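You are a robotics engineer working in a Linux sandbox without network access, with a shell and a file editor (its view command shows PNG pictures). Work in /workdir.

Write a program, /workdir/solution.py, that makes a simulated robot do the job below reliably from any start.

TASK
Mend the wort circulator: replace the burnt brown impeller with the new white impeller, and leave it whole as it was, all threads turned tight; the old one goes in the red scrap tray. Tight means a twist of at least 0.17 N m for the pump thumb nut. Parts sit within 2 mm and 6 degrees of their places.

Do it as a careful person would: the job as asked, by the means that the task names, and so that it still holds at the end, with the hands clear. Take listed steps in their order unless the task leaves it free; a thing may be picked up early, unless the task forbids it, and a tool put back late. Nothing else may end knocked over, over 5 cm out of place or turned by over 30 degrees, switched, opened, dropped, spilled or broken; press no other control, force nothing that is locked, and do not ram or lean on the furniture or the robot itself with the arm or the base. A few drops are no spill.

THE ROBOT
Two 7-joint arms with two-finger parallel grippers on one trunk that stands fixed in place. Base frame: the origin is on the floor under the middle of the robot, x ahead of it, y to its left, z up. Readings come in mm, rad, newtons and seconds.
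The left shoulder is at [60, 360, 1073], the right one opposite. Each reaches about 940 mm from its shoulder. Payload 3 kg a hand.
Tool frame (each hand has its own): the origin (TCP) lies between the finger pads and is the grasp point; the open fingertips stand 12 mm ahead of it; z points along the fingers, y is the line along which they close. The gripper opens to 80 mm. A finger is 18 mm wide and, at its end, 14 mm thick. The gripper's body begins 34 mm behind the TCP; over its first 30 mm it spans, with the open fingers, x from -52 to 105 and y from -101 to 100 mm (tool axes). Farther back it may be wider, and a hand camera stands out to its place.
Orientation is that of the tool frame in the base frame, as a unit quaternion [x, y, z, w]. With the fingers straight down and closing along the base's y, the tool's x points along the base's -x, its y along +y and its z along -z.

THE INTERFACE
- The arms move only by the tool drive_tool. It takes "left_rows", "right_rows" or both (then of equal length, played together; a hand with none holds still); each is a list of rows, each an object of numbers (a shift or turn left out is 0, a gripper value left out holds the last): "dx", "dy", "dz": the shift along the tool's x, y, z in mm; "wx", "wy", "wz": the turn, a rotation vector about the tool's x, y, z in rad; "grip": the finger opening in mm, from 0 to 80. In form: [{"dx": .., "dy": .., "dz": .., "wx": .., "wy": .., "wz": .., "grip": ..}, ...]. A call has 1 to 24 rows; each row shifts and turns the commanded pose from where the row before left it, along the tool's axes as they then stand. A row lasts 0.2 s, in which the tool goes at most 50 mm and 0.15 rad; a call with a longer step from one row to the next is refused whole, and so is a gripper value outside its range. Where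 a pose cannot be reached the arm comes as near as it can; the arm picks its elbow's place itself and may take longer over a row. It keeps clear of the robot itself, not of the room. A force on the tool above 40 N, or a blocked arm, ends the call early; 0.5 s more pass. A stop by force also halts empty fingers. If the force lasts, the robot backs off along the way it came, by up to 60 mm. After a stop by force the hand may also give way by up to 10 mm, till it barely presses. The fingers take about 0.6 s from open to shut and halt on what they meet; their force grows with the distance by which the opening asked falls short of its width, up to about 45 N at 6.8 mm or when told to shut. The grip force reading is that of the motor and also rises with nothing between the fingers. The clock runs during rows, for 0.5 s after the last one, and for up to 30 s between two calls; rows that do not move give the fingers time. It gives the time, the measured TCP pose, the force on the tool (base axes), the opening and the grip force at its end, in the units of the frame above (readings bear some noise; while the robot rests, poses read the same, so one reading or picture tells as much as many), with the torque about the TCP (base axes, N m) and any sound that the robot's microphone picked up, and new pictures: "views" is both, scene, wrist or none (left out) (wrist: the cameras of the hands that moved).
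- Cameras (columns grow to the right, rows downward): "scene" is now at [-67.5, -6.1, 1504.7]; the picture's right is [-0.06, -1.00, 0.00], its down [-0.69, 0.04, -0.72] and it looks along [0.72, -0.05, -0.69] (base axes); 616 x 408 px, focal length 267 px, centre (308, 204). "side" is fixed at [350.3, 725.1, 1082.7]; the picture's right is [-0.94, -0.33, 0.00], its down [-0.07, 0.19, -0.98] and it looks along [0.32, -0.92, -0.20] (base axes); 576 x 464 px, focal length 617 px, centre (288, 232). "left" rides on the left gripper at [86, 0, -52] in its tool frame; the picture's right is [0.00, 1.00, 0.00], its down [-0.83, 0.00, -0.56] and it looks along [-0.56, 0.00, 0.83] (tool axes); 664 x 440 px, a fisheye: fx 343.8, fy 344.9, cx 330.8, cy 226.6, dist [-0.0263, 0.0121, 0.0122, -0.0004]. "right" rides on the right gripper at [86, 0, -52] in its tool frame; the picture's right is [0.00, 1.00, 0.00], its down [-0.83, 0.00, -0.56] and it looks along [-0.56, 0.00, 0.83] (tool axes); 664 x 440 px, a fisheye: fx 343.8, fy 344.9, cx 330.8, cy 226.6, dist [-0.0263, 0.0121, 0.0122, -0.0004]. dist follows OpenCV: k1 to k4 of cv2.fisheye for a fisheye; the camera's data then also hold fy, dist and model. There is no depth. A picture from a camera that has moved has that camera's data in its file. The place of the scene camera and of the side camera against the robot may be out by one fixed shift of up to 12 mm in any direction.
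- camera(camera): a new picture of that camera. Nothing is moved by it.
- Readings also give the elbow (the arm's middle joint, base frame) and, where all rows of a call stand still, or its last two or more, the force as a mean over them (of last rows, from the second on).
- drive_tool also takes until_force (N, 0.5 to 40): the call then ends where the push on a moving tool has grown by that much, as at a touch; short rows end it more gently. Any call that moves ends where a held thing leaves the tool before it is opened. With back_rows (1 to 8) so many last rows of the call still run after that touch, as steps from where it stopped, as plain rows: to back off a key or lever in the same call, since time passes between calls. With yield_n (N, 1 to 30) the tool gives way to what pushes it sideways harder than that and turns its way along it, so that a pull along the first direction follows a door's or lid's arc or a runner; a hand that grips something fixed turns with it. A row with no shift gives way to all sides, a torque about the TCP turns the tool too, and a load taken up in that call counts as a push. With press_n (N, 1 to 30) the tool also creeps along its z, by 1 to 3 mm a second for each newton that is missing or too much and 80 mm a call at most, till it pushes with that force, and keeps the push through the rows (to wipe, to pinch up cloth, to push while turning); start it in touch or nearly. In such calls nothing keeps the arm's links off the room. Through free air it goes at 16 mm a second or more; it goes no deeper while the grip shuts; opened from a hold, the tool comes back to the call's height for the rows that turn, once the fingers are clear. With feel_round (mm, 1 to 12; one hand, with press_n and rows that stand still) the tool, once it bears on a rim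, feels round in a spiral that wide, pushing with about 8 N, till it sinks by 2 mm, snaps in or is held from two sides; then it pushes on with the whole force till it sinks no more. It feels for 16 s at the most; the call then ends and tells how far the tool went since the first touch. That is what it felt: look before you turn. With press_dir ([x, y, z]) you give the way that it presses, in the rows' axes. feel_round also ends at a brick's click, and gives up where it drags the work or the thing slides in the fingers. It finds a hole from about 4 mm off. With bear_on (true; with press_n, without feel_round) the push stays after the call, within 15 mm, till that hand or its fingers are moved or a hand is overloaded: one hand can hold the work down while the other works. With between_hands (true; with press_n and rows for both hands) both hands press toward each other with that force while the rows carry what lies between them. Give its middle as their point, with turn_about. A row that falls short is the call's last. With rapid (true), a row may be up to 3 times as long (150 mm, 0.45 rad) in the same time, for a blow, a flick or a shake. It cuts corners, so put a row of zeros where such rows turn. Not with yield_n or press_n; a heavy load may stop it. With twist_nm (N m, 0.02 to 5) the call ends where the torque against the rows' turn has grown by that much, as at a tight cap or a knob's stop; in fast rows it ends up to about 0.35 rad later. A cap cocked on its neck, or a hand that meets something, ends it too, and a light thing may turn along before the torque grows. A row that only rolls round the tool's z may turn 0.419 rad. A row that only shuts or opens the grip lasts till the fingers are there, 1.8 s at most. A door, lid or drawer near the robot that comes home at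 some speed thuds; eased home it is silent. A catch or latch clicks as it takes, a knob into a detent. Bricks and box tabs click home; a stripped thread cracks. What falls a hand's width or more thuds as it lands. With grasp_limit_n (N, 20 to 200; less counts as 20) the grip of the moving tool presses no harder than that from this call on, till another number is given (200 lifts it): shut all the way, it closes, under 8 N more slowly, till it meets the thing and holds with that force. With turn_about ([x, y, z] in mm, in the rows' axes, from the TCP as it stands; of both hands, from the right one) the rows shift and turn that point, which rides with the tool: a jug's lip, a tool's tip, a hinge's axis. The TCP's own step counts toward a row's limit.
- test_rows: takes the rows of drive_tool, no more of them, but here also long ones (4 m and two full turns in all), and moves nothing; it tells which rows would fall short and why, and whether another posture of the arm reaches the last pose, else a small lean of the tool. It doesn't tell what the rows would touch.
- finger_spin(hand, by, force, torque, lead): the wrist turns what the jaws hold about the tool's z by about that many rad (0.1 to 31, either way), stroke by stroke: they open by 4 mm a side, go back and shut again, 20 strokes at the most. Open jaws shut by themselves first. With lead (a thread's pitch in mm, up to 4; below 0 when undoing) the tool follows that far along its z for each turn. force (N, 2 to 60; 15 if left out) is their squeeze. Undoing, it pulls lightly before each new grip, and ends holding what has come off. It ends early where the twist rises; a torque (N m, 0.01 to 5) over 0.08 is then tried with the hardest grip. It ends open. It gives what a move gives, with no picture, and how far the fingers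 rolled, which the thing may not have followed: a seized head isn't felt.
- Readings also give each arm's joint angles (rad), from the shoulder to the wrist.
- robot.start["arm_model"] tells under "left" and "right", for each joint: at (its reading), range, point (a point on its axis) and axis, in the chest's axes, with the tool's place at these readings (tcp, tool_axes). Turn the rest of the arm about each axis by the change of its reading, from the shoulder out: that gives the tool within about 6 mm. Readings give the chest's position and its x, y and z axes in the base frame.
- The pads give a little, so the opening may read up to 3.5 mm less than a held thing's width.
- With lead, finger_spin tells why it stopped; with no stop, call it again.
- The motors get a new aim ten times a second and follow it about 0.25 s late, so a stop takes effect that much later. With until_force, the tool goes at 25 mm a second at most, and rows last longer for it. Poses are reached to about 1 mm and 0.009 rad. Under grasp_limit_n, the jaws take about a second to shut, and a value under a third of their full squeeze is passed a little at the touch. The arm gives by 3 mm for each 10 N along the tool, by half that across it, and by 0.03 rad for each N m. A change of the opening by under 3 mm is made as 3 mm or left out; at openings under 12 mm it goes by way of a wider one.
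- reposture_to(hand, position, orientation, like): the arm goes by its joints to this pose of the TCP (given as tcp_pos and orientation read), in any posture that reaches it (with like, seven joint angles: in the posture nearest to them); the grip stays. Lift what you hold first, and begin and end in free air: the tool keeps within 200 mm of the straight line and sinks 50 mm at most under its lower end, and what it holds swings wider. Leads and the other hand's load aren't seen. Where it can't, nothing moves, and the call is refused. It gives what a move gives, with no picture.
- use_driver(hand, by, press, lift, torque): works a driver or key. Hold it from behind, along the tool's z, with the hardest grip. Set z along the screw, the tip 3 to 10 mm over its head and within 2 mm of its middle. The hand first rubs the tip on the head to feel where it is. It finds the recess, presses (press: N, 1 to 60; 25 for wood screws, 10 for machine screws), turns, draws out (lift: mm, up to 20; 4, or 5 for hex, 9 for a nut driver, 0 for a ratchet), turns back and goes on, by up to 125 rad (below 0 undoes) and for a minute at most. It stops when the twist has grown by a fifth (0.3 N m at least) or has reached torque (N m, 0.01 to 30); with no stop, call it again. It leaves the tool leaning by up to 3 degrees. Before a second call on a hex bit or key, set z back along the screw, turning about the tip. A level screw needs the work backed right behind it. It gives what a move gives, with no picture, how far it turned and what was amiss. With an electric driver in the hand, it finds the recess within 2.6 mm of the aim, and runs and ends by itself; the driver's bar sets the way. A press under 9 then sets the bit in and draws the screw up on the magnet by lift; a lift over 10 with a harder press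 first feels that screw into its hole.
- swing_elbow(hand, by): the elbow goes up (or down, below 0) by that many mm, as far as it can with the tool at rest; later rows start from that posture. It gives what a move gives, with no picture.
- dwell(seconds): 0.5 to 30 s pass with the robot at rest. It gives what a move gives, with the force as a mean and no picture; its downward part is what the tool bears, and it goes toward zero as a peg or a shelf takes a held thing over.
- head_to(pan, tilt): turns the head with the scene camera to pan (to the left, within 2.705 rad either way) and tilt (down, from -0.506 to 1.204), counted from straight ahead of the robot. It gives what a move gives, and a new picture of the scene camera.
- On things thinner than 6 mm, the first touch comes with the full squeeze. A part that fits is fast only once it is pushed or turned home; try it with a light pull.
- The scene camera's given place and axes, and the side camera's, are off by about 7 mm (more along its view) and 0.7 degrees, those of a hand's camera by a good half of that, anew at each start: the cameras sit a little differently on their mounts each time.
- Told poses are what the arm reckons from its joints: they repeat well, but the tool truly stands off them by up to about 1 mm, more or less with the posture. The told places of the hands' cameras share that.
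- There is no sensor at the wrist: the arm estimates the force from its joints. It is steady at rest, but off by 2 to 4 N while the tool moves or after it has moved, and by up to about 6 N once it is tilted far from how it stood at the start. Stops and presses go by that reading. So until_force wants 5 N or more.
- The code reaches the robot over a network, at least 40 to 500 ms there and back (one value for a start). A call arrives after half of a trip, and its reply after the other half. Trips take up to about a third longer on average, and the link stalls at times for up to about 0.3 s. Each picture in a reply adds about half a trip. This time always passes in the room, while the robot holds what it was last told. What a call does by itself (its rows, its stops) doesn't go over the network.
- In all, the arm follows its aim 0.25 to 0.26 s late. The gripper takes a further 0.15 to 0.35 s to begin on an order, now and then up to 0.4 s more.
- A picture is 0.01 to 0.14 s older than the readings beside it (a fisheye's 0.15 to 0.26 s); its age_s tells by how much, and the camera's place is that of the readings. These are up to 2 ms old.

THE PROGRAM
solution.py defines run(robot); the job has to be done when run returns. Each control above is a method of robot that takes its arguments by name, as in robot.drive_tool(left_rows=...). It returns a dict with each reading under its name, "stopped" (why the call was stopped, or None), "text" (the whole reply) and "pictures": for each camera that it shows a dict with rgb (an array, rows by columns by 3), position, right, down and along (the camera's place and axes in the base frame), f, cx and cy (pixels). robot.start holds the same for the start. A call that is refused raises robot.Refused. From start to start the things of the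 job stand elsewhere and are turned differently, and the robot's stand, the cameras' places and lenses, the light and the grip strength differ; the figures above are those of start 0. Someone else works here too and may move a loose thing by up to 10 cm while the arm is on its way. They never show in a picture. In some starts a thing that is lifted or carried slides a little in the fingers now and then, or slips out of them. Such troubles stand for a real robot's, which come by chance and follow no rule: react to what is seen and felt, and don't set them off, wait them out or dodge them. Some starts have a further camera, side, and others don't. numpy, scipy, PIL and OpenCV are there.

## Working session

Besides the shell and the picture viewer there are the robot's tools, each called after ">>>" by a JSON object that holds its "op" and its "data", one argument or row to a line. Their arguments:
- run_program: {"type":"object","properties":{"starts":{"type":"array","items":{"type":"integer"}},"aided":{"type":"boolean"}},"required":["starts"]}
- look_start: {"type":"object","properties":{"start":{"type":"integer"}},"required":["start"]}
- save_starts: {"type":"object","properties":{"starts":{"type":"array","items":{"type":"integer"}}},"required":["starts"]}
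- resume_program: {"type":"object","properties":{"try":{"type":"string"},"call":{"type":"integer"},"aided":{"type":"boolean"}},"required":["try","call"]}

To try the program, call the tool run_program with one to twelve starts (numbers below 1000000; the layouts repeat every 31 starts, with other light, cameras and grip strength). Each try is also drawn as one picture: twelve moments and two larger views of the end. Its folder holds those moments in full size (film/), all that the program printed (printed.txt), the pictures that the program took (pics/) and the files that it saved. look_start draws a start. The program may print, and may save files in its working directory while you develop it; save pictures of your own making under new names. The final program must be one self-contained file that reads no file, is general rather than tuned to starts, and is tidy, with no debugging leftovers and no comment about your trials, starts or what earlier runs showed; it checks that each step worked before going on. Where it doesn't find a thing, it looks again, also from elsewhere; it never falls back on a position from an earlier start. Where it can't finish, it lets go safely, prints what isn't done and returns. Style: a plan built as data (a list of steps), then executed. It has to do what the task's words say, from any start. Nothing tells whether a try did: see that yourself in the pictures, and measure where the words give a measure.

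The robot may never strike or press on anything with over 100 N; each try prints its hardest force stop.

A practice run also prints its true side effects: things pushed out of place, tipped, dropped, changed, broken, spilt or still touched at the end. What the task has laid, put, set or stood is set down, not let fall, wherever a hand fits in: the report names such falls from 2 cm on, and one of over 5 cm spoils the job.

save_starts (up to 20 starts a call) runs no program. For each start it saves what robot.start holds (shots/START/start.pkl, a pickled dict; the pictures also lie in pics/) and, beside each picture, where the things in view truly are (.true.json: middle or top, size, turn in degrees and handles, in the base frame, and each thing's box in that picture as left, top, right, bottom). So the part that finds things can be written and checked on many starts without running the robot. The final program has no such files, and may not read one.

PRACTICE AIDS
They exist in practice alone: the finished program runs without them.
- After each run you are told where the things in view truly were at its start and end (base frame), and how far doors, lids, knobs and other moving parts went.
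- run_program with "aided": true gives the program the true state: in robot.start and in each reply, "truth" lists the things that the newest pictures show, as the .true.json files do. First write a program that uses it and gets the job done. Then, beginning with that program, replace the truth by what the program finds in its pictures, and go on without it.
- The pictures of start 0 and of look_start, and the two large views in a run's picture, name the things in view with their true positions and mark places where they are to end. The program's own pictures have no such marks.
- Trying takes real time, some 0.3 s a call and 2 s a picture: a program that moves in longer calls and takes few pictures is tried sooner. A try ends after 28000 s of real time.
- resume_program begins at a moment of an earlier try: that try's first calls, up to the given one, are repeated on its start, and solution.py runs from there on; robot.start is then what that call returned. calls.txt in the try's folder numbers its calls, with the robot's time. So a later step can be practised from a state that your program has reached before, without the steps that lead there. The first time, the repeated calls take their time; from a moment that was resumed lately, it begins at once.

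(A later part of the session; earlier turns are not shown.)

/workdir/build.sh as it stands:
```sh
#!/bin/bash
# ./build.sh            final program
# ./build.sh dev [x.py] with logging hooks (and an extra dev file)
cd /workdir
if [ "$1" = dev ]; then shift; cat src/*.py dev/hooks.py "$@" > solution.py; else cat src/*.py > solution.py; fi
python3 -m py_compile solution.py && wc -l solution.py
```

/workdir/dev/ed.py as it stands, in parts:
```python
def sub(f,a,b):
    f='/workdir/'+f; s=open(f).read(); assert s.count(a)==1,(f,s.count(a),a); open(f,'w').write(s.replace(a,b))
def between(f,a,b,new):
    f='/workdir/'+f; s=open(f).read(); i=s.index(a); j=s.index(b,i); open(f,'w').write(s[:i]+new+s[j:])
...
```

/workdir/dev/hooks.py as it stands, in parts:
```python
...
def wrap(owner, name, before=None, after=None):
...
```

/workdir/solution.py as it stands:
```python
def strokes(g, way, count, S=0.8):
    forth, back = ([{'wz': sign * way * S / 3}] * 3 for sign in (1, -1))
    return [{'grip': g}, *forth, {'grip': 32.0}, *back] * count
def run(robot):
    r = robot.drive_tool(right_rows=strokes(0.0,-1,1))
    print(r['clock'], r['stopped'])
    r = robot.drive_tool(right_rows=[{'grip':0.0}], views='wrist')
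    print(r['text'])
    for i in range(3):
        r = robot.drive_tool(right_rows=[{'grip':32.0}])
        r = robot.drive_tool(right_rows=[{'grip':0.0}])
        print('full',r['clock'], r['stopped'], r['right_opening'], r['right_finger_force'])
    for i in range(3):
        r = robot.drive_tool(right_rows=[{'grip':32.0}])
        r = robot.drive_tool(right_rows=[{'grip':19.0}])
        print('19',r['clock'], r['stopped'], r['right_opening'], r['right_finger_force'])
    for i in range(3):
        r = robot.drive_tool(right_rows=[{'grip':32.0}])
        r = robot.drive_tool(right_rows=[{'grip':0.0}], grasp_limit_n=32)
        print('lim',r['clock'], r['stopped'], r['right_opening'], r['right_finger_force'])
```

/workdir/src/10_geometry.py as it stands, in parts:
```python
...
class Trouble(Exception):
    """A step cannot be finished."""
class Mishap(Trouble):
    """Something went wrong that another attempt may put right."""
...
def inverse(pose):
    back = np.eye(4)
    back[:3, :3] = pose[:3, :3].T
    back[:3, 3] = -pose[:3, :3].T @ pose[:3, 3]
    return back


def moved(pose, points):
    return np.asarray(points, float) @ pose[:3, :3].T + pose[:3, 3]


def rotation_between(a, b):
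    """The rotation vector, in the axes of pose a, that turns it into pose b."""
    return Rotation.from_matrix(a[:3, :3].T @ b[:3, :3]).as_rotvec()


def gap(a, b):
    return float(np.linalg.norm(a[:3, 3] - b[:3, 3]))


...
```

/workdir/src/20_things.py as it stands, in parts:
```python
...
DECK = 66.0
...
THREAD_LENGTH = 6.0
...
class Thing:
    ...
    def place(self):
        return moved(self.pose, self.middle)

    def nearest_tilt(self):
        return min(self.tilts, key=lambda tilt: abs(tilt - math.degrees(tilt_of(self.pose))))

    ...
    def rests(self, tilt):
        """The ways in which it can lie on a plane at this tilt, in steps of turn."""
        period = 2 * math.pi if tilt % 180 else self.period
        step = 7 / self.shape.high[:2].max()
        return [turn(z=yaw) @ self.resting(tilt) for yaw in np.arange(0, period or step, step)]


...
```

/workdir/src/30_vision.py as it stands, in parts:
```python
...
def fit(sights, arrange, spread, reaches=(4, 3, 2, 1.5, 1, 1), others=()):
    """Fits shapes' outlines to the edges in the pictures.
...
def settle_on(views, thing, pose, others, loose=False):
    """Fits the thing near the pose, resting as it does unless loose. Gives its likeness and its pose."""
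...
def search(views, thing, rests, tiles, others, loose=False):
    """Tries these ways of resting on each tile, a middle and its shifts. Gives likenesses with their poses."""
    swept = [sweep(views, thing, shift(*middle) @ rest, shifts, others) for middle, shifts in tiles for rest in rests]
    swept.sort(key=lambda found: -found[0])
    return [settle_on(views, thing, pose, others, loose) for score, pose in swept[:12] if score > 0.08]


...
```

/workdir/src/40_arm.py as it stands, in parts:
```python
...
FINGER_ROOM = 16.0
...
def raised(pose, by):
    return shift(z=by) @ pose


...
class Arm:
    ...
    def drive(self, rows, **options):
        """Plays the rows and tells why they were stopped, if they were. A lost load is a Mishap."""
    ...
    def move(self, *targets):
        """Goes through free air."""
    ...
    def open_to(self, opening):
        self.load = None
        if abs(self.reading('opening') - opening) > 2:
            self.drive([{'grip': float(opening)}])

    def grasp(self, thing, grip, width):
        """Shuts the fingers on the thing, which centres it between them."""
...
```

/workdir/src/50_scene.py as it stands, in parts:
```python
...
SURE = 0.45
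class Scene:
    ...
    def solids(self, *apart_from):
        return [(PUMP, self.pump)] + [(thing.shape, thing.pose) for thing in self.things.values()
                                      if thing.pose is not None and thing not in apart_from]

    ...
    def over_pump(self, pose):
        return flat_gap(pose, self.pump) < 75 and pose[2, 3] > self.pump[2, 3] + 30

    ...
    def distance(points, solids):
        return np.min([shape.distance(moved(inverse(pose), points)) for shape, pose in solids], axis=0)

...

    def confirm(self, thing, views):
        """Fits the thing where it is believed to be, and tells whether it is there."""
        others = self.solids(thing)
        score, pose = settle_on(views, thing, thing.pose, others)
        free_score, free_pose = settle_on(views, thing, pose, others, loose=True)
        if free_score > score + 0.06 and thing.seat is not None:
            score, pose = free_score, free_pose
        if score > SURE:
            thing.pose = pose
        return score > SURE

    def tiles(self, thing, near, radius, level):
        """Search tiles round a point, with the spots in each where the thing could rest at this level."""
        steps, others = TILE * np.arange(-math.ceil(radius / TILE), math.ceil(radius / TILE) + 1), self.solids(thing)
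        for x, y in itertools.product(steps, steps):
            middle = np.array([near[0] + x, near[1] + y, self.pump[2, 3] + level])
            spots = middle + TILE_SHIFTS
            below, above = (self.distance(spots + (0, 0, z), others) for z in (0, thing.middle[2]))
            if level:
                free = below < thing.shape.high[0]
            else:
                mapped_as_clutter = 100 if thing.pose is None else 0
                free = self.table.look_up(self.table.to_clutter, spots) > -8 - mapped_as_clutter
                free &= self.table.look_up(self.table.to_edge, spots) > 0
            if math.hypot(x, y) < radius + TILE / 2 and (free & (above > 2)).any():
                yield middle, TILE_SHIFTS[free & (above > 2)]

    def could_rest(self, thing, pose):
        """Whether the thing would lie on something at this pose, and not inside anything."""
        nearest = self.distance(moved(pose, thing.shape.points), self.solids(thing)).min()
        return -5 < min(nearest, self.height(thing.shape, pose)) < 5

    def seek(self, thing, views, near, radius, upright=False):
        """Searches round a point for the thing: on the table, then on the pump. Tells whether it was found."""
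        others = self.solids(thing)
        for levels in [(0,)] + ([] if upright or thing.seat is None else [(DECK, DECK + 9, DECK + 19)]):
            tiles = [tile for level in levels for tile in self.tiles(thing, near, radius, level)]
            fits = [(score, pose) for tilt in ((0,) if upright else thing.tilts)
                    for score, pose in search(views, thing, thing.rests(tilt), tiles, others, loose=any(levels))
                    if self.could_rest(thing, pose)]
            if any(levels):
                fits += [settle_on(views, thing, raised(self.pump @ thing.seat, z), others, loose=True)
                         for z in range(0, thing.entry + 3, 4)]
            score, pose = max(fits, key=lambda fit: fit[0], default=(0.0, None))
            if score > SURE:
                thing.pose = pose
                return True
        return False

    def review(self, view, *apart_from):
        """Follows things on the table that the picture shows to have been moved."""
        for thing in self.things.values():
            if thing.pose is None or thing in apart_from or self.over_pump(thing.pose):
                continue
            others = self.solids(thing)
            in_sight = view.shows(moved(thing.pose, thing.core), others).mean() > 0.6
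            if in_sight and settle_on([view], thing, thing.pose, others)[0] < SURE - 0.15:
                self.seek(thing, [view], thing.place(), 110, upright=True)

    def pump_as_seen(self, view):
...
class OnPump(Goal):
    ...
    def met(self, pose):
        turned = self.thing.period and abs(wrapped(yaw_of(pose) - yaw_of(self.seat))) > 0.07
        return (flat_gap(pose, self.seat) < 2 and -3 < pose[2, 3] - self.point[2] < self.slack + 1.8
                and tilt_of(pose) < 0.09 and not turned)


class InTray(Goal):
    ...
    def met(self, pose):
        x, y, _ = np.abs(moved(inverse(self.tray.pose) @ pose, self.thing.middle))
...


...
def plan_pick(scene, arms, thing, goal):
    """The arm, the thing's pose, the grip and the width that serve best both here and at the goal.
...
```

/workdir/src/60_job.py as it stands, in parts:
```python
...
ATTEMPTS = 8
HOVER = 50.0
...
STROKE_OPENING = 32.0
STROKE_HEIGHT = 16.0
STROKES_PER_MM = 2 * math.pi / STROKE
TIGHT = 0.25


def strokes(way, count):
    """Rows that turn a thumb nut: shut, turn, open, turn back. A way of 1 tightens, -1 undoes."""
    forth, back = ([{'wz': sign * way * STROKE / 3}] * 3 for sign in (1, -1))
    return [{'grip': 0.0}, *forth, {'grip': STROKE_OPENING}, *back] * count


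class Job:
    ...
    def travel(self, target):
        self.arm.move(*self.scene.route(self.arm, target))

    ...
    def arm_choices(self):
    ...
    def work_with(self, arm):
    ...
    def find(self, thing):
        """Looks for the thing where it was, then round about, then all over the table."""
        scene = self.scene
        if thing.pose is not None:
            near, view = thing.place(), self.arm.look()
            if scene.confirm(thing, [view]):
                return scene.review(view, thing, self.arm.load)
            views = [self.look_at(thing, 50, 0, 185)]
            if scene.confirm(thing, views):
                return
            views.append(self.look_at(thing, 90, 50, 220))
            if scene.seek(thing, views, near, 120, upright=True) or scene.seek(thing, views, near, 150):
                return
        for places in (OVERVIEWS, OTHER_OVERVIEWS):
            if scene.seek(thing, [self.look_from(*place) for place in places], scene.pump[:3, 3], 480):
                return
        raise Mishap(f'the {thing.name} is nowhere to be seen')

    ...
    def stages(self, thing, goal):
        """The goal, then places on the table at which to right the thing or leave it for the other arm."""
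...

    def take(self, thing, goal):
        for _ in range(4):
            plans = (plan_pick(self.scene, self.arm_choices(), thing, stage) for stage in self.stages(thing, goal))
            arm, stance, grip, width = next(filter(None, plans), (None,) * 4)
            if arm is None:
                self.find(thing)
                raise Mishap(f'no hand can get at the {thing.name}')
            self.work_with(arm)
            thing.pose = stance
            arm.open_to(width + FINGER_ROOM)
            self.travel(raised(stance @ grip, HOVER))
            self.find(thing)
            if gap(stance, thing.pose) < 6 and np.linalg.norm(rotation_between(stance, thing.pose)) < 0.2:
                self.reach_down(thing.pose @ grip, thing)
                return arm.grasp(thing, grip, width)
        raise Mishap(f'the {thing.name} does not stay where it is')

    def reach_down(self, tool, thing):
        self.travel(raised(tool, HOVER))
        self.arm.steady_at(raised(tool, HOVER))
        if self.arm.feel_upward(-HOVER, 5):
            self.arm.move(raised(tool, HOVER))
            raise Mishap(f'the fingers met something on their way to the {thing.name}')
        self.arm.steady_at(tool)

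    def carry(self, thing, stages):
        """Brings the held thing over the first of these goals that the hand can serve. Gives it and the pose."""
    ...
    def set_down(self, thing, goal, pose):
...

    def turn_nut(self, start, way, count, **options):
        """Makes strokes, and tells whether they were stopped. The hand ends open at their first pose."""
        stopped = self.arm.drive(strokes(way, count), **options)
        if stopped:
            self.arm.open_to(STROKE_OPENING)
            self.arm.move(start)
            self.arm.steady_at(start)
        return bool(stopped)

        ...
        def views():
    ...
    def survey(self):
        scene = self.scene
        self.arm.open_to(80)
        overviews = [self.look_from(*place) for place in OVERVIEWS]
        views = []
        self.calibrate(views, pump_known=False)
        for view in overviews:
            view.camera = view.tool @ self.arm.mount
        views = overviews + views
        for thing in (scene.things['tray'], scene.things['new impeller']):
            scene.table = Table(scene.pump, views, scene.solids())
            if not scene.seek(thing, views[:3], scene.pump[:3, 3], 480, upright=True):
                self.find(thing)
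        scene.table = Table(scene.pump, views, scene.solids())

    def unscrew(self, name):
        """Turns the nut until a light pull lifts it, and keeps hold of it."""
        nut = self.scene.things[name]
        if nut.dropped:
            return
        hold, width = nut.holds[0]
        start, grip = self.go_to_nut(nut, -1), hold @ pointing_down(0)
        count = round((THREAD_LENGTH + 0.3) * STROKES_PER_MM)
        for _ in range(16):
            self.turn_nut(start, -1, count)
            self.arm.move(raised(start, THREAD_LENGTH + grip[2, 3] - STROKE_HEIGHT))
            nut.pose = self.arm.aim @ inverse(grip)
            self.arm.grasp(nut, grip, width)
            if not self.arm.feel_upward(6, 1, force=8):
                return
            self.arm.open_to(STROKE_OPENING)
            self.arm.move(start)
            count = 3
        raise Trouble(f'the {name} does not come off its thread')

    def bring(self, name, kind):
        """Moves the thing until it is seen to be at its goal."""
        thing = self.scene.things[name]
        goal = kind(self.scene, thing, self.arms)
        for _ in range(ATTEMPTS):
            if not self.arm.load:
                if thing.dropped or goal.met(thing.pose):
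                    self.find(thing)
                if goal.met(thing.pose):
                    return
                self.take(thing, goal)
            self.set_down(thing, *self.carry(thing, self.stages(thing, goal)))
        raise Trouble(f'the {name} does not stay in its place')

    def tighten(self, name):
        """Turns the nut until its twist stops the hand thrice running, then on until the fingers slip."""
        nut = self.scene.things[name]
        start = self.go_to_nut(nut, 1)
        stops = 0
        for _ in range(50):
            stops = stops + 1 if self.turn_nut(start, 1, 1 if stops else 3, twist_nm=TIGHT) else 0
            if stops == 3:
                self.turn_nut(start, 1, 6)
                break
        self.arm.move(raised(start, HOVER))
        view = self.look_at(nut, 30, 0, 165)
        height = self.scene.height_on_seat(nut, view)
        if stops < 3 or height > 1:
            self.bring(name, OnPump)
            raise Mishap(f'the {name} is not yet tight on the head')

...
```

```bash
cd /workdir; cat dev/ed.py; python3 - <<'E'
exec(open('/workdir/dev/ed.py').read())
between(S,"    def confirm(self, thing, views):","    def tiles(self",'''    def confirm(self, thing, views):
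        """Fits the thing where it is believed to be, in the posture that suits best. Tells whether it is there."""
        others = self.solids(thing)
        score, pose = settle_on(views, thing, thing.pose, others)
        rivals = []
        if thing.seat is not None:
            rivals.append(settle_on(views, thing, pose, others, loose=True))
            if thing.dropped or not self.over_pump(thing.pose):
                rivals += self.candidates(thing, views, thing.place(), 0, thing.tilts)
        return self.accept(thing, [(score, pose)] + [(rival - 0.05, pose) for rival, pose in rivals])

    def accept(self, thing, fits):
        """Takes the best of these fits for the thing's pose, if it is good enough, and tells whether it was."""
        good = [(score, pose) for score, pose in fits if score > SURE and self.could_rest(thing, pose)]
        if good:
            thing.pose = max(good, key=lambda fit: fit[0])[1]
        return bool(good)

''')
between(S,"    def could_rest(self","    def review(self",'''    def could_rest(self, thing, pose):
        """Whether the thing would lie on something at this pose, and not inside anything."""
        nearest = self.distance(moved(pose, thing.shape.points), self.solids(thing)).min()
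        height = self.height(thing.shape, pose)
        return self.near_seat(thing, pose) or (nearest > -5 and height > -2.5 and min(nearest, height) < 5)

    def near_seat(self, thing, pose):
        if thing.seat is None:
            return False
        x, y, z = (inverse(self.pump @ thing.seat) @ pose)[:3, 3]
        return math.hypot(x, y) < 4 and -3 < z < thing.entry + 3

    def candidates(self, thing, views, near, radius, tilts):
        """Fits of the thing round a point: on the table, and if it was dropped also on the pump."""
        others = self.solids(thing)
        fits = []
        for levels in [(0,)] + [(DECK, DECK + 9, DECK + 19)] * thing.dropped:
            tiles = [tile for level in levels for tile in self.tiles(thing, near, radius, level)]
            for tilt in tilts:
                found = search(views, thing, thing.rests(tilt), tiles, others, loose=any(levels))
                fits += [(score - 0.04 * any(levels), pose) for score, pose in found]
        if thing.dropped:
            fits += [settle_on(views, thing, raised(self.pump @ thing.seat, z), others, loose=True)
                     for z in range(0, thing.entry + 3, 4)]
        return fits

    def seek(self, thing, views, near, radius):
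        """Searches round a point for the thing, first upright unless it was dropped. Tells whether it was found."""
        rounds = [thing.tilts] if thing.dropped else [thing.tilts[:1], thing.tilts[1:]]
        return any(self.accept(thing, self.candidates(thing, views, near, radius, tilts)) for tilts in rounds)

''')
sub(S,"self.seek(thing, [view], thing.place(), 110, upright=True)","self.accept(thing, self.candidates(thing, [view], thing.place(), 110, [thing.nearest_tilt()]))")
sub(J,"if scene.seek(thing, views, near, 120, upright=True) or scene.seek(thing, views, near, 150):","if scene.seek(thing, views, near, 150):")
sub(J,"if not scene.seek(thing, views[:3], scene.pump[:3, 3], 480, upright=True):","if not scene.seek(thing, views[:3], scene.pump[:3, 3], 480):")
between(J,"    def take(self, thing, goal):","    def reach_down",'''    def take(self, thing, goal):
        """Goes to the thing and takes hold of it, unless it turns out to lie otherwise than was thought."""
        plans = (plan_pick(self.scene, self.arm_choices(), thing, stage) for stage in self.stages(thing, goal))
        arm, stance, grip, width = next(filter(None, plans), (None,) * 4)
        if arm is None:
            self.find(thing)
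            raise Mishap(f'no hand can get at the {thing.name}')
        self.work_with(arm)
        thing.pose = stance
        arm.open_to(width + FINGER_ROOM)
        self.travel(raised(stance @ grip, HOVER))
        self.find(thing)
        if gap(stance, thing.pose) < 6 and np.linalg.norm(rotation_between(stance, thing.pose)) < 0.2:
            self.reach_down(thing.pose @ grip, thing)
            arm.grasp(thing, grip, width)

''')
between(J,"        for _ in range(ATTEMPTS):\n            if not self.arm.load:","    def tighten",'''        for _ in range(3 * ATTEMPTS):
            if self.arm.load:
                self.set_down(thing, *self.carry(thing, self.stages(thing, goal)))
                continue
            if thing.dropped or goal.met(thing.pose):
                self.find(thing)
            if goal.met(thing.pose):
                return
            self.take(thing, goal)
        raise Trouble(f'the {name} does not stay in its place')

''')
sub(J,'''def strokes(way, count):
    """Rows that turn a thumb nut: shut, turn, open, turn back. A way of 1 tightens, -1 undoes."""''','''def strokes(way, count, grip):
    """Rows that turn a thumb nut: shut, turn, open, turn back. A way of 1 tightens, -1 undoes."""''')
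sub(J,"return [{'grip': 0.0}, *forth","return [{'grip': grip}, *forth")
sub(J,"def turn_nut(self, start, way, count, **options):","def turn_nut(self, start, way, count, grip=0.0, **options):")
sub(J,"self.arm.drive(strokes(way, count), **options)","self.arm.drive(strokes(way, count, grip), **options)")
sub(J,'''        count = round((THREAD_LENGTH + 0.3) * STROKES_PER_MM)
        for _ in range(16):
            self.turn_nut(start, -1, count)
''','''        self.turn_nut(start, -1, 3)
        self.turn_nut(start, -1, round(THREAD_LENGTH * STROKES_PER_MM) - 3, LIGHT_GRIP)
        for _ in range(20):
            self.turn_nut(start, -1, 3)
''')
sub(J,'''            self.arm.move(start)
            count = 3
''','''            self.arm.move(start)
''')
sub(J,"STROKE_HEIGHT = 16.0\n","STROKE_HEIGHT = 16.0\nLIGHT_GRIP = 19.0\n")
E
grep -n "upright" src/*.py dev/hooks.py
```

```text
def sub(f,a,b):
    f='/workdir/'+f; s=open(f).read(); assert s.count(a)==1,(f,s.count(a),a); open(f,'w').write(s.replace(a,b))
def between(f,a,b,new):
    f='/workdir/'+f; s=open(f).read(); i=s.index(a); j=s.index(b,i); open(f,'w').write(s[:i]+new+s[j:])
G,T,V,A,S,J=['src/'+n for n in ('10_geometry.py','20_things.py','30_vision.py','40_arm.py','50_scene.py','60_job.py')]
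src/50_scene.py:133:        """Searches round a point for the thing, first upright unless it was dropped. Tells whether it was found."""
```

```bash
cd /workdir; cat > dev/drop.py <<'E'

# ======== DEV: induced drops ========
_rng = None
_drops = {}
_drive = Arm.drive
DROP_P, DROP_MAX = 0.8, 2
wrap(Job, 'do', before=lambda job, st: _drops.clear())
def _dropping(arm, rows, **options):
    global _rng
    if _rng is None: _rng = np.random.default_rng(int(abs(arm.readings['left_tcp_pos'][0]) * 10) + SEED)
    thing = arm.load
    if thing and not options and len(rows) >= 4 and _drops.get(thing.name, 0) < DROP_MAX and _rng.random() < DROP_P:
        _drops[thing.name] = _drops.get(thing.name, 0) + 1
        k = int(_rng.integers(1, len(rows) - 1))
        rows = [dict(r) for r in rows[:k + 2]]
        rows[k - 1]['grip'] = arm.width + float(_rng.choice([4, 12]))
        if thing.shape is not HEAD and _rng.random() < 0.7:
            # swing the hand as it lets go, for other landings
            w = _rng.choice([-1, 1]) * 0.14
            for r in rows[max(0, k - 2):]:
                r['wy'] = float(w); r['wz'] = r['wx'] = 0.0
        arm.load = None
        _drive(arm, rows)
        thing.pose = arm.pose() @ arm.hold; thing.dropped = True
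        raise Mishap(f'INDUCED drop of the {thing.name}')
    return _drive(arm, rows, **options)
Arm.drive = _dropping
SEED = 0
E
./build.sh dev dev/drop.py
```

```text
1627 solution.py
```

>>> {"op": "run_program", "data": {
  "starts": [3,15],
  "aided": true
}}

```text
start 3: the program ran to its end; ended at 601 s after 296 calls; force stops 0; side effects: wp nut0 on the floor; picture: runs/022_start3/film.png
truly, at the start (base frame, mm): white impeller middle [686.0, -221.0, 773.0], turned -169.0 degrees; steel pump head middle [731.0, 0.0, 837.0], turned -90.0 degrees; pump thumb nut middle [745.0, 52.0, 825.0], turned -90.0 degrees; pump thumb nut middle [745.0, -52.0, 825.0], turned -90.0 degrees; red scrap tray top [807.0, 148.0, 749.0], turned -125.0 degrees; red scrap tray middle [807.0, 148.0, 760.0], turned -125.0 degrees; leaflet middle [941.0, -202.0, 878.0], turned -97.0 degrees
truly, at the end (base frame, mm): white impeller middle [686.0, -221.0, 773.0], turned -169.0 degrees; steel pump head middle [731.0, 0.0, 837.0], turned -90.0 degrees; pump thumb nut middle [-1951.0, 891.0, 12.0], turned -8.0 degrees; pump thumb nut middle [757.0, -126.0, 753.0], turned 4.0 degrees; red scrap tray top [807.0, 148.0, 749.0], turned -125.0 degrees
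208 set the right nut aside: INDUCED drop of the right nut
364 set the left nut aside: INDUCED drop of the left nut
399 set the left nut aside: the left nut is nowhere to be seen
512 set the left nut aside: the left nut is nowhere to be seen
552 set the left nut aside: the left nut is nowhere to be seen
581 set the left nut aside: no hand can get at the left nut
586 set the left nut aside: no hand can get at the left nut
591 set the left nut aside: no hand can get at the left nut
596 set the left nut aside: no hand can get at the left nut
601 Stopped: no hand can get at the left nut. Not done: set the left nut aside; set the head aside; put the old impeller in the tray; fit the new impeller; put the head back; put the right nut on its stud; put the le

start 15: the program ran to its end; ended at 1289 s after 327 calls; force stops 4, the hardest at 40 N; side effects: none; picture: runs/022_start15/film.png
truly, at the start (base frame, mm): white impeller middle [352.0, -530.0, 773.0], turned 13.0 degrees; steel pump head middle [517.0, -446.0, 837.0], turned -135.0 degrees; pump thumb nut middle [564.0, -419.0, 825.0], turned -135.0 degrees; pump thumb nut middle [490.0, -493.0, 825.0], turned -135.0 degrees; red scrap tray top [699.0, -355.0, 749.0], turned -148.0 degrees; leaflet middle [517.0, -754.0, 878.0], turned -133.0 degrees
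truly, at the end (base frame, mm): white impeller middle [352.0, -530.0, 773.0], turned 13.0 degrees; steel pump head middle [454.0, -481.0, 765.0], turned -27.0 degrees; pump thumb nut middle [560.0, -374.0, 753.0], turned -31.0 degrees; pump thumb nut middle [412.0, -571.0, 753.0], turned -121.0 degrees; burnt brown impeller middle [527.0, -456.0, 809.0], turned -135.0 degrees; red scrap tray top [699.0, -355.0, 749.0], turned -148.0 degrees
226 set the right nut aside: INDUCED drop of the right nut
451 set the left nut aside: INDUCED drop of the left nut
469 set the head aside: INDUCED drop of the head
554 set the head aside: the head is nowhere to be seen
670 set the head aside: the head is nowhere to be seen
788 set the head aside: the head is nowhere to be seen
905 set the head aside: the head is nowhere to be seen
1022 set the head aside: the head is nowhere to be seen
1140 set the head aside: the head is nowhere to be seen
1256 set the head aside: the head is nowhere to be seen
1289 Stopped: the head is nowhere to be seen. Not done: set the head aside; put the old impeller in the tray; fit the new impeller; put the head back; put the right nut on its stud; put the left nut on its stud; tigh
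```

```bash
cd /workdir; python3 dev/an.py 022 190 | grep -v test_rows | head -120
```

```text
## 022_start3
  - set the right nut aside
     207.6 PRINT set the right nut aside: INDUCED drop of the right nut
     208.4 confirm right nut True [ 0 0 83 58 60 31 46 23 31 25 30 40 18 25 46 32 38 29 29 28 20 26 20 23 19 43 0 0 0 0 0 0] [ 11.4 -125.6 -0. ] yaw-0.1 tilt0.0 | err [-0.4 1. 0.1] true yaw 4.0 
  - set the left nut aside
     364.1 #83 r 4 [-36.3 74.1 111.6] y67 l-32 r0.2 F [ 0.6 -0.7 0.6] Tz 0.17 o 34.8 0.0 heard: thud
     364.1 PRINT set the left nut aside: INDUCED drop of the left nut
     364.9 confirm left nut False [0 0 0 0 0 0 0 0] [-32.9 82. 98.8] yaw67.6 tilt31.8 | err [-46.8 204.7 97.8] true yaw 4.0 tilt 0 0.2s
     369.9 confirm left nut False [0 0 0 0 0 0 0 0] [-32.9 82. 98.8] yaw67.6 tilt31.8 | err [-46.8 204.7 97.8] true yaw 4.0 tilt 0 0.2s
     372.3 seek left nut False [0 0 0 0] [-32.9 82. 98.8] yaw67.6 tilt31.8 | err [-46.8 204.7 97.8] true yaw 4.0 tilt 0 2.5s
     383.2 seek left nut False [0 0 0 0] [-32.9 82. 98.8] yaw67.6 tilt31.8 | err [-46.8 204.7 97.8] true yaw 4.0 tilt 0 5.8s
     399.3 seek left nut False [33 29 26 23] [-32.9 82. 98.8] yaw67.6 tilt31.8 | err [-46.8 204.7 97.8] true yaw 4.0 tilt 0 8.4s
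     399.3 PRINT set the left nut aside: the left nut is nowhere to be seen
     408.8 confirm left nut False [0 0 0 0 0 0 0 0] [-32.9 82. 98.8] yaw67.6 tilt31.8 | err [-46.8 204.7 97.8] true yaw 4.0 tilt 0 0.2s
     412.7 confirm left nut False [0 0 0 0 0 0 0 0] [-32.9 82. 98.8] yaw67.6 tilt31.8 | err [-46.8 204.7 97.8] true yaw 4.0 tilt 0 0.2s
     415.1 seek left nut False [0 0 0 0] [-32.9 82. 98.8] yaw67.6 tilt31.8 | err [-46.8 204.7 97.8] true yaw 4.0 tilt 0 2.5s
     424.3 seek left nut False [0 0 0 0] [-32.9 82. 98.8] yaw67.6 tilt31.8 | err [-46.8 204.7 97.8] true yaw 4.0 tilt 0 6.9s
     440.2 seek left nut True [45 25 22 0] [ 13. -128.5 8. ] yaw124.9 tilt54.3 | err [-2.5 3.5 4.7] true yaw 4.0 tilt 0 9.8s
     458.1 confirm left nut True [ 0 63 25 21 0 0 0 0 0 0 0 0] [ 12.7 -128. 10.2] yaw-61.5 tilt36.0 | err [-1.7 2.5 8.8] true yaw 4.0 tilt 0 0.2s
     459.6 confirm left nut True [67 67 0 0 24 0 0 21 0 0 0 0 0 0] [ 12.4 -127.6 10.5] yaw-61.6 tilt34.7 | err [-1.9 2.8 9.2] true yaw 4.0 tilt 0 0.3s
     478.3 confirm left nut False [20 0 0 0 0 0 0 0 0 0 0 38 0 0 0 14 0 0 0 0 0 0 0 0 0 0] [ 12.4 -127.6 10.5] yaw123.4 tilt34.7 | err [-1.9 2.8 9.2] true yaw 4.0 tilt 0 0.4s
     484.1 confirm left nut False [45 0 0 0 32 27 0 0 0 0 0 0 0 0 0] [ 12.4 -127.6 10.5] yaw123.4 tilt34.7 | err [-1.9 2.8 9.2] true yaw 4.0 tilt 0 0.3s
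     486.6 seek left nut False [0 0 0 0] [ 12.4 -127.6 10.5] yaw123.4 tilt34.7 | err [-1.9 2.8 9.2] true yaw 4.0 tilt 0 2.8s
     495.3 seek left nut False [0 0 0 0] [ 12.4 -127.6 10.5] yaw123.4 tilt34.7 | err [-1.9 2.8 9.2] true yaw 4.0 tilt 0 6.7s
     512.2 seek left nut False [36 33 32 27] [ 12.4 -127.6 10.5] yaw123.4 tilt34.7 | err [-1.9 2.8 9.2] true yaw 4.0 tilt 0 9.1s
     512.2 PRINT set the left nut aside: the left nut is nowhere to be seen
     522.4 confirm left nut False [22 0 0 0 32 40 0 0 0 0 0 0 0 0 0 0] [ 12.4 -127.6 10.5] yaw123.4 tilt34.7 | err [-1.9 2.8 9.2] true yaw 4.0 tilt 0 0.3s
     525.5 confirm left nut False [43 49 0 32 28 0 0 0 0 0 0 0 0 0] [ 12.4 -127.6 10.5] yaw123.4 tilt34.7 | err [-1.9 2.8 9.2] true yaw 4.0 tilt 0 0.3s
     528.1 seek left nut False [34 33 0 0] [ 12.4 -127.6 10.5] yaw123.4 tilt34.7 | err [-1.9 2.8 9.2] true yaw 4.0 tilt 0 2.3s
     536.3 seek left nut False [0 0 0 0] [ 12.4 -127.6 10.5] yaw123.4 tilt34.7 | err [-1.9 2.8 9.2] true yaw 4.0 tilt 0 5.5s
     552.0 seek left nut False [44 36 35 34] [ 12.4 -127.6 10.5] yaw123.4 tilt34.7 | err [-1.9 2.8 9.2] true yaw 4.0 tilt 0 8.5s
     552.0 PRINT set the left nut aside: the left nut is nowhere to be seen
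     561.6 confirm left nut False [49 52 0 0 37 0 0 0 0 0 0 0 0 0 0 0 0] [ 12.4 -127.6 10.5] yaw123.4 tilt34.7 | err [-1.9 2.8 9.2] true yaw 4.0 tilt 0 0.3s
     564.7 confirm left nut True [44 58 0 33 35 0 0 0 0 0 0 0 0 0] [ 6.9 -130. 13.6] yaw116.3 tilt28.4 | err [-8. -1. 12.7] true yaw 4.0 tilt 0 0.3s
     572.8 confirm left nut False [19 19 30 0 0 0 0 0 0 0 0 0 0] [ 6.9 -130. 13.6] yaw-38.4 tilt28.4 | err [-8. -1. 12.7] true yaw 4.0 tilt 0 0.2s
     576.2 confirm left nut True [75 77 35 36 25 0 16 0 0 0 0 0 0 0] [ 8.6 -126.5 13.3] yaw-12.0 tilt29.2 | err [-7.1 0.6 12.4] true yaw 4.0 tilt 0 0.3s
     577.5 confirm left nut True [77 77 0 34 35 0 14 22 0 0 0 0 0 0] [ 8.7 -125.7 13.1] yaw-5.6 tilt29.4 | err [-7. 0.9 12.2] true yaw 4.0 tilt 0 0.3s
     580.8 confirm left nut True [78 78 35 34 0 0 21 0 0 0 0 0 0] [ 8.8 -125.6 13. ] yaw-4.9 tilt29.4 | err [-7. 0.9 12.1] true yaw 4.0 tilt 0 0.3s
     580.8 PRINT set the left nut aside: no hand can get at the left nut
     582.3 confirm left nut True [77 77 35 36 0 0 20 0 0 0 0 0 0] [ 8.9 -125.6 12.9] yaw-5.0 tilt29.5 | err [-6.9 0.9 12. ] true yaw 4.0 tilt 0 0.3s
     585.7 confirm left nut True [77 77 0 35 36 0 0 22 0 0 0 0 0 0] [ 9. -125.6 12.8] yaw-5.1 tilt29.5 | err [-6.8 1. 11.9] true yaw 4.0 tilt 0 0.3s
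     585.7 PRINT set the left nut aside: no hand can get at the left nut
     587.2 confirm left nut True [77 77 0 37 36 0 23 0 0 0 0 0 0 0] [ 8.9 -125.5 12.8] yaw-4.6 tilt29.3 | err [-6.9 1. 11.9] true yaw 4.0 tilt 0 0.3s
     590.6 confirm left nut True [77 77 0 34 0 35 21 0 0 0 0 0 0 0] [ 9. -125.6 12.7] yaw-5.0 tilt29.4 | err [-6.8 1. 11.8] true yaw 4.0 tilt 0 0.3s
     590.6 PRINT set the left nut aside: no hand can get at the left nut
     592.0 confirm left nut True [77 77 0 16 34 35 23 0 0 0 0 0 0 0] [ 9. -125.6 12.7] yaw-5.0 tilt29.3 | err [-6.8 1. 11.8] true yaw 4.0 tilt 0 0.3s
     595.5 confirm left nut True [77 77 0 36 37 0 0 0 0 0 0 0 0 0] [ 9. -125.6 12.6] yaw-4.6 tilt29.3 | err [-6.7 0.9 11.7] true yaw 4.0 tilt 0 0.3s
     595.5 PRINT set the left nut aside: no hand can get at the left nut
     601.0 PRINT Stopped: no hand can get at the left nut. Not done: set the left nut aside; set the head aside; put the old impeller in the tray; fit the new impeller; put the head back; put th
## 022_start15
  - unscrew the right nut
     201.4 #48 r 24 [ -0.5 -53.1 87.8] y67 l-0 r-0.1 F [-0.8 2.6 -0.1] Tz 0.14 o 24.0 42.5 STOP9 the force on the tool passed its limit at 40 N (the readings are from after the stop); the comman
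  - set the right nut aside
     226.3 PRINT set the right nut aside: INDUCED drop of the right nut
     228.5 confirm right nut False [ 0 0 14 31 27 22 15 20 12 24 24 20 25 20 18 21 18 0 17 14 17 15 18 0 0 0 0 0 0] [ -0.3 -202.9 71.7] yaw13.0 tilt0.3 | err [-28.9 -28.4 70.9] true yaw -121.0 t
     231.6 confirm right nut True [ 0 0 18 40 38 22 20 0 51 42 27 23 22 16 22 0 21 17 37 20 0 0 0 0 0 0] [ 4.7 -157.7 6.3] yaw-140.0 tilt53.7 | err [0.2 0.6 2.2] true yaw -121.0 tilt 0 0.5s
  - unscrew the left nut
     365.6 #109 r 24 [-0. 51.9 87.6] y67 l-0 r-0.2 F [-2.2 0.9 -0.3] Tz 0.12 o 24.0 20.0 STOP17 the force on the tool passed its limit at 40 N (the readings are from after the stop); the command
     386.2 #118 r 24 [ 0.2 52. 87.5] y67 l0 r-0.1 F [-1.6 0.1 0.2] Tz 0.08 o 24.0 42.7 STOP9 the force on the tool passed its limit at 40 N (the readings are from after the stop); the commanded 
     412.1 #132 r 24 [ 0.1 52.4 87.9] y67 l0 r-0.2 F [-0.3 1.7 0.1] Tz 0.18 o 24.0 43.5 STOP9 the force on the tool passed its limit at 40 N (the readings are from after the stop); the commanded
  - set the left nut aside
     450.6 #151 r 6 [-48.9 93.5 108.6] y26 l-0 r0.4 F [-1.6 0.1 -0.7] Tz 0.05 o 27.0 0.2 heard: thud
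     450.6 PRINT set the left nut aside: INDUCED drop of the left nut
     452.8 confirm left nut True [ 0 0 83 50 50 43 49 48 49 33 33 37 31 28 43 41 47 34 45 35 23 26 31 13 28 51 0 0 0 0 0 0] [-34.7 81.2 -0. ] yaw45.0 tilt0.0 | err [-0.5 -0.1 -0.8] true yaw -31.
  - set the head aside
     468.7 PRINT set the head aside: INDUCED drop of the head
     469.5 confirm head False [12 15 12 11 13 10 11 12 10 13 13 14 12 12 19 15 20 16 15 21 11 19 15 14 15 12 0 0 0 0 0 0 0] [ -8. -113.2 102.2] yaw-14.9 tilt0.5 | err [-20.2 -37.4 107.3] true ya
     474.6 confirm head False [10 12 12 13 15 16 17 14 14 19 14 14 17 12 16 18 12 14 17 17 15 16 18 16 15 19 0 0 0 0 0 0 16] [ -8. -113.2 102.2] yaw-14.9 tilt0.5 | err [-20.2 -37.4 107.3] true y
     479.3 seek head False [27 27 26 26] [ -8. -113.2 102.2] yaw-14.9 tilt0.5 | err [-20.2 -37.4 107.3] true yaw -27.0 tilt 135 58.6s
     515.3 seek head False [26 24 22 21] [ -8. -113.2 102.2] yaw-14.9 tilt0.5 | err [-20.2 -37.4 107.3] true yaw -27.0 tilt 135 118.0s
     554.5 seek head False [26 25 24 23] [ -8. -113.2 102.2] yaw-14.9 tilt0.5 | err [-20.2 -37.4 107.3] true yaw -27.0 tilt 135 151.9s
     554.5 PRINT set the head aside: the head is nowhere to be seen
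     585.6 confirm head False [14 18 13 14 14 15 12 15 12 14 15 20 14 14 19 22 21 18 21 18 20 20 18 19 21 16 0 0 0 0 0 0 0] [ -8. -113.2 102.2] yaw-14.9 tilt0.5 | err [-20.2 -37.4 107.3] true ya
     590.6 confirm head False [12 14 16 15 13 14 15 10 10 15 12 12 14 12 14 15 17 14 16 15 12 14 17 22 16 15 0 0 0 0 0 0 17] [ -8. -113.2 102.2] yaw-14.9 tilt0.5 | err [-20.2 -37.4 107.3] true y
     595.0 seek head False [26 26 25 25] [ -8. -113.2 102.2] yaw-14.9 tilt0.5 | err [-20.2 -37.4 107.3] true yaw -27.0 tilt 135 55.9s
     631.1 seek head False [23 22 22 21] [ -8. -113.2 102.2] yaw-14.9 tilt0.5 | err [-20.2 -37.4 107.3] true yaw -27.0 tilt 135 119.3s
     670.5 seek head False [27 25 24 23] [ -8. -113.2 102.2] yaw-14.9 tilt0.5 | err [-20.2 -37.4 107.3] true yaw -27.0 tilt 135 153.5s
     670.5 PRINT set the head aside: the head is nowhere to be seen
     701.7 confirm head False [14 19 13 17 16 17 20 14 16 14 17 12 15 12 16 23 19 20 20 20 23 19 20 22 18 19 0 0 0 0 0 0 0] [ -8. -113.2 102.2] yaw-14.9 tilt0.5 | err [-20.2 -37.4 107.3] true ya
     706.9 confirm head False [12 13 16 16 14 10 13 13 14 14 11 13 14 12 15 16 16 16 16 13 15 12 18 17 15 14 0 0 0 0 0 0 17] [ -8. -113.2 102.2] yaw-14.9 tilt0.5 | err [-20.2 -37.4 107.3] true y
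     711.6 seek head False [27 26 26 24] [ -8. -113.2 102.2] yaw-14.9 tilt0.5 | err [-20.2 -37.4 107.3] true yaw -27.0 tilt 135 60.1s
     747.5 seek head False [24 22 22 21] [ -8. -113.2 102.2] yaw-14.9 tilt0.5 | err [-20.2 -37.4 107.3] true yaw -27.0 tilt 135 121.0s
     788.5 seek head False [25 24 24 23] [ -8. -113.2 102.2] yaw-14.9 tilt0.5 | err [-20.2 -37.4 107.3] true yaw -27.0 tilt 135 155.2s
     788.5 PRINT set the head aside: the head is nowhere to be seen
     819.6 confirm head False [15 18 15 20 13 14 15 17 12 16 16 20 13 15 19 21 22 20 21 22 20 23 20 20 22 20 0 0 0 0 0 0 0] [ -8. -113.2 102.2] yaw-14.9 tilt0.5 | err [-20.2 -37.4 107.3] true ya
     824.5 confirm head False [12 13 16 13 12 17 16 10 9 14 17 15 12 17 16 18 18 16 14 16 18 14 16 15 13 15 0 0 0 0 0 0 0] [ -8. -113.2 102.2] yaw-14.9 tilt0.5 | err [-20.2 -37.4 107.3] true yaw
     829.1 seek head False [27 25 24 24] [ -8. -113.2 102.2] yaw-14.9 tilt0.5 | err [-20.2 -37.4 107.3] true yaw -27.0 tilt 135 60.2s
     865.1 seek head False [24 23 23 23] [ -8. -113.2 102.2] yaw-14.9 tilt0.5 | err [-20.2 -37.4 107.3] true yaw -27.0 tilt 135 120.7s
     904.8 seek head False [25 23 23 22] [ -8. -113.2 102.2] yaw-14.9 tilt0.5 | err [-20.2 -37.4 107.3] true yaw -27.0 tilt 135 147.1s
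     904.8 PRINT set the head aside: the head is nowhere to be seen
     935.8 confirm head False [15 18 13 16 15 17 15 15 14 16 15 18 13 16 18 25 21 23 17 22 20 19 26 20 20 26 0 0 0 0 0 0 0] [ -8. -113.2 102.2] yaw-14.9 tilt0.5 | err [-20.2 -37.4 107.3] true ya
     941.4 confirm head False [12 12 15 15 11 16 14 16 14 15 13 14 13 17 18 19 17 15 14 15 15 14 17 16 18 17 0 0 0 0 0 0 19] [ -8. -113.2 102.2] yaw-14.9 tilt0.5 | err [-20.2 -37.4 107.3] true y
     946.2 seek head False [25 25 24 24] [ -8. -113.2 102.2] yaw-14.9 tilt0.5 | err [-20.2 -37.4 107.3] true yaw -27.0 tilt 135 59.9s
     982.1 seek head False [24 23 22 21] [ -8. -113.2 102.2] yaw-14.9 tilt0.5 | err [-20.2 -37.4 107.3] true yaw -27.0 tilt 135 115.2s
    1021.7 seek head False [25 25 23 22] [ -8. -113.2 102.2] yaw-14.9 tilt0.5 | err [-20.2 -37.4 107.3] true yaw -27.0 tilt 135 156.4s
    1021.7 PRINT set the head aside: the head is nowhere to be seen
    1052.8 confirm head False [13 18 13 13 15 13 13 12 10 17 12 14 13 14 18 24 20 26 19 19 19 21 20 20 21 21 0 0 0 0 0 0 0] [ -8. -113.2 102.2] yaw-14.9 tilt0.5 | err [-20.2 -37.4 107.3] true ya
    1058.0 confirm head False [11 12 15 11 14 15 8 14 15 14 13 11 10 12 13 14 13 15 13 14 17 15 14 15 11 16 0 0 0 0 0 0 17] [ -8. -113.2 102.2] yaw-14.9 tilt0.5 | err [-20.2 -37.4 107.3] true ya
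    1062.7 seek head False [26 26 26 25] [ -8. -113.2 102.2] yaw-14.9 tilt0.5 | err [-20.2 -37.4 107.3] true yaw -27.0 tilt 135 62.0s
    1098.8 seek head False [25 24 23 21] [ -8. -113.2 102.2] yaw-14.9 tilt0.5 | err [-20.2 -37.4 107.3] true yaw -27.0 tilt 135 122.9s
    1139.7 seek head False [26 24 23 22] [ -8. -113.2 102.2] yaw-14.9 tilt0.5 | err [-20.2 -37.4 107.3] true yaw -27.0 tilt 135 156.8s
    1139.7 PRINT set the head aside: the head is nowhere to be seen
    1170.8 confirm head False [13 18 14 11 15 17 18 13 15 12 13 15 13 15 18 19 25 21 22 20 18 18 21 21 20 18 0 0 0 0 0 0 0] [ -8. -113.2 102.2] yaw-14.9 tilt0.5 | err [-20.2 -37.4 107.3] true ya
    1175.8 confirm head False [10 13 14 16 11 14 10 14 10 15 13 10 12 14 19 19 12 15 14 16 14 19 13 14 17 15 0 0 0 0 17 0 17] [ -8. -113.2 102.2] yaw-14.9 tilt0.5 | err [-20.2 -37.4 107.3] true 
    1180.2 seek head False [25 25 24 24] [ -8. -113.2 102.2] yaw-14.9 tilt0.5 | err [-20.2 -37.4 107.3] true yaw -27.0 tilt 135 55.8s
    1216.2 seek head False [25 24 24 22] [ -8. -113.2 102.2] yaw-14.9 tilt0.5 | err [-20.2 -37.4 107.3] true yaw -27.0 tilt 135 110.4s
    1255.7 seek head False [26 25 24 23] [ -8. -113.2 102.2] yaw-14.9 tilt0.5 | err [-20.2 -37.4 107.3] true yaw -27.0 tilt 135 151.8s
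    1255.7 PRINT set the head aside: the head is nowhere to be seen
    1289.3 PRINT Stopped: the head is nowhere to be seen. Not done: set the head aside; put the old impeller in the tray; fit the new impeller; put the head back; put the right nut on its stud; 
```

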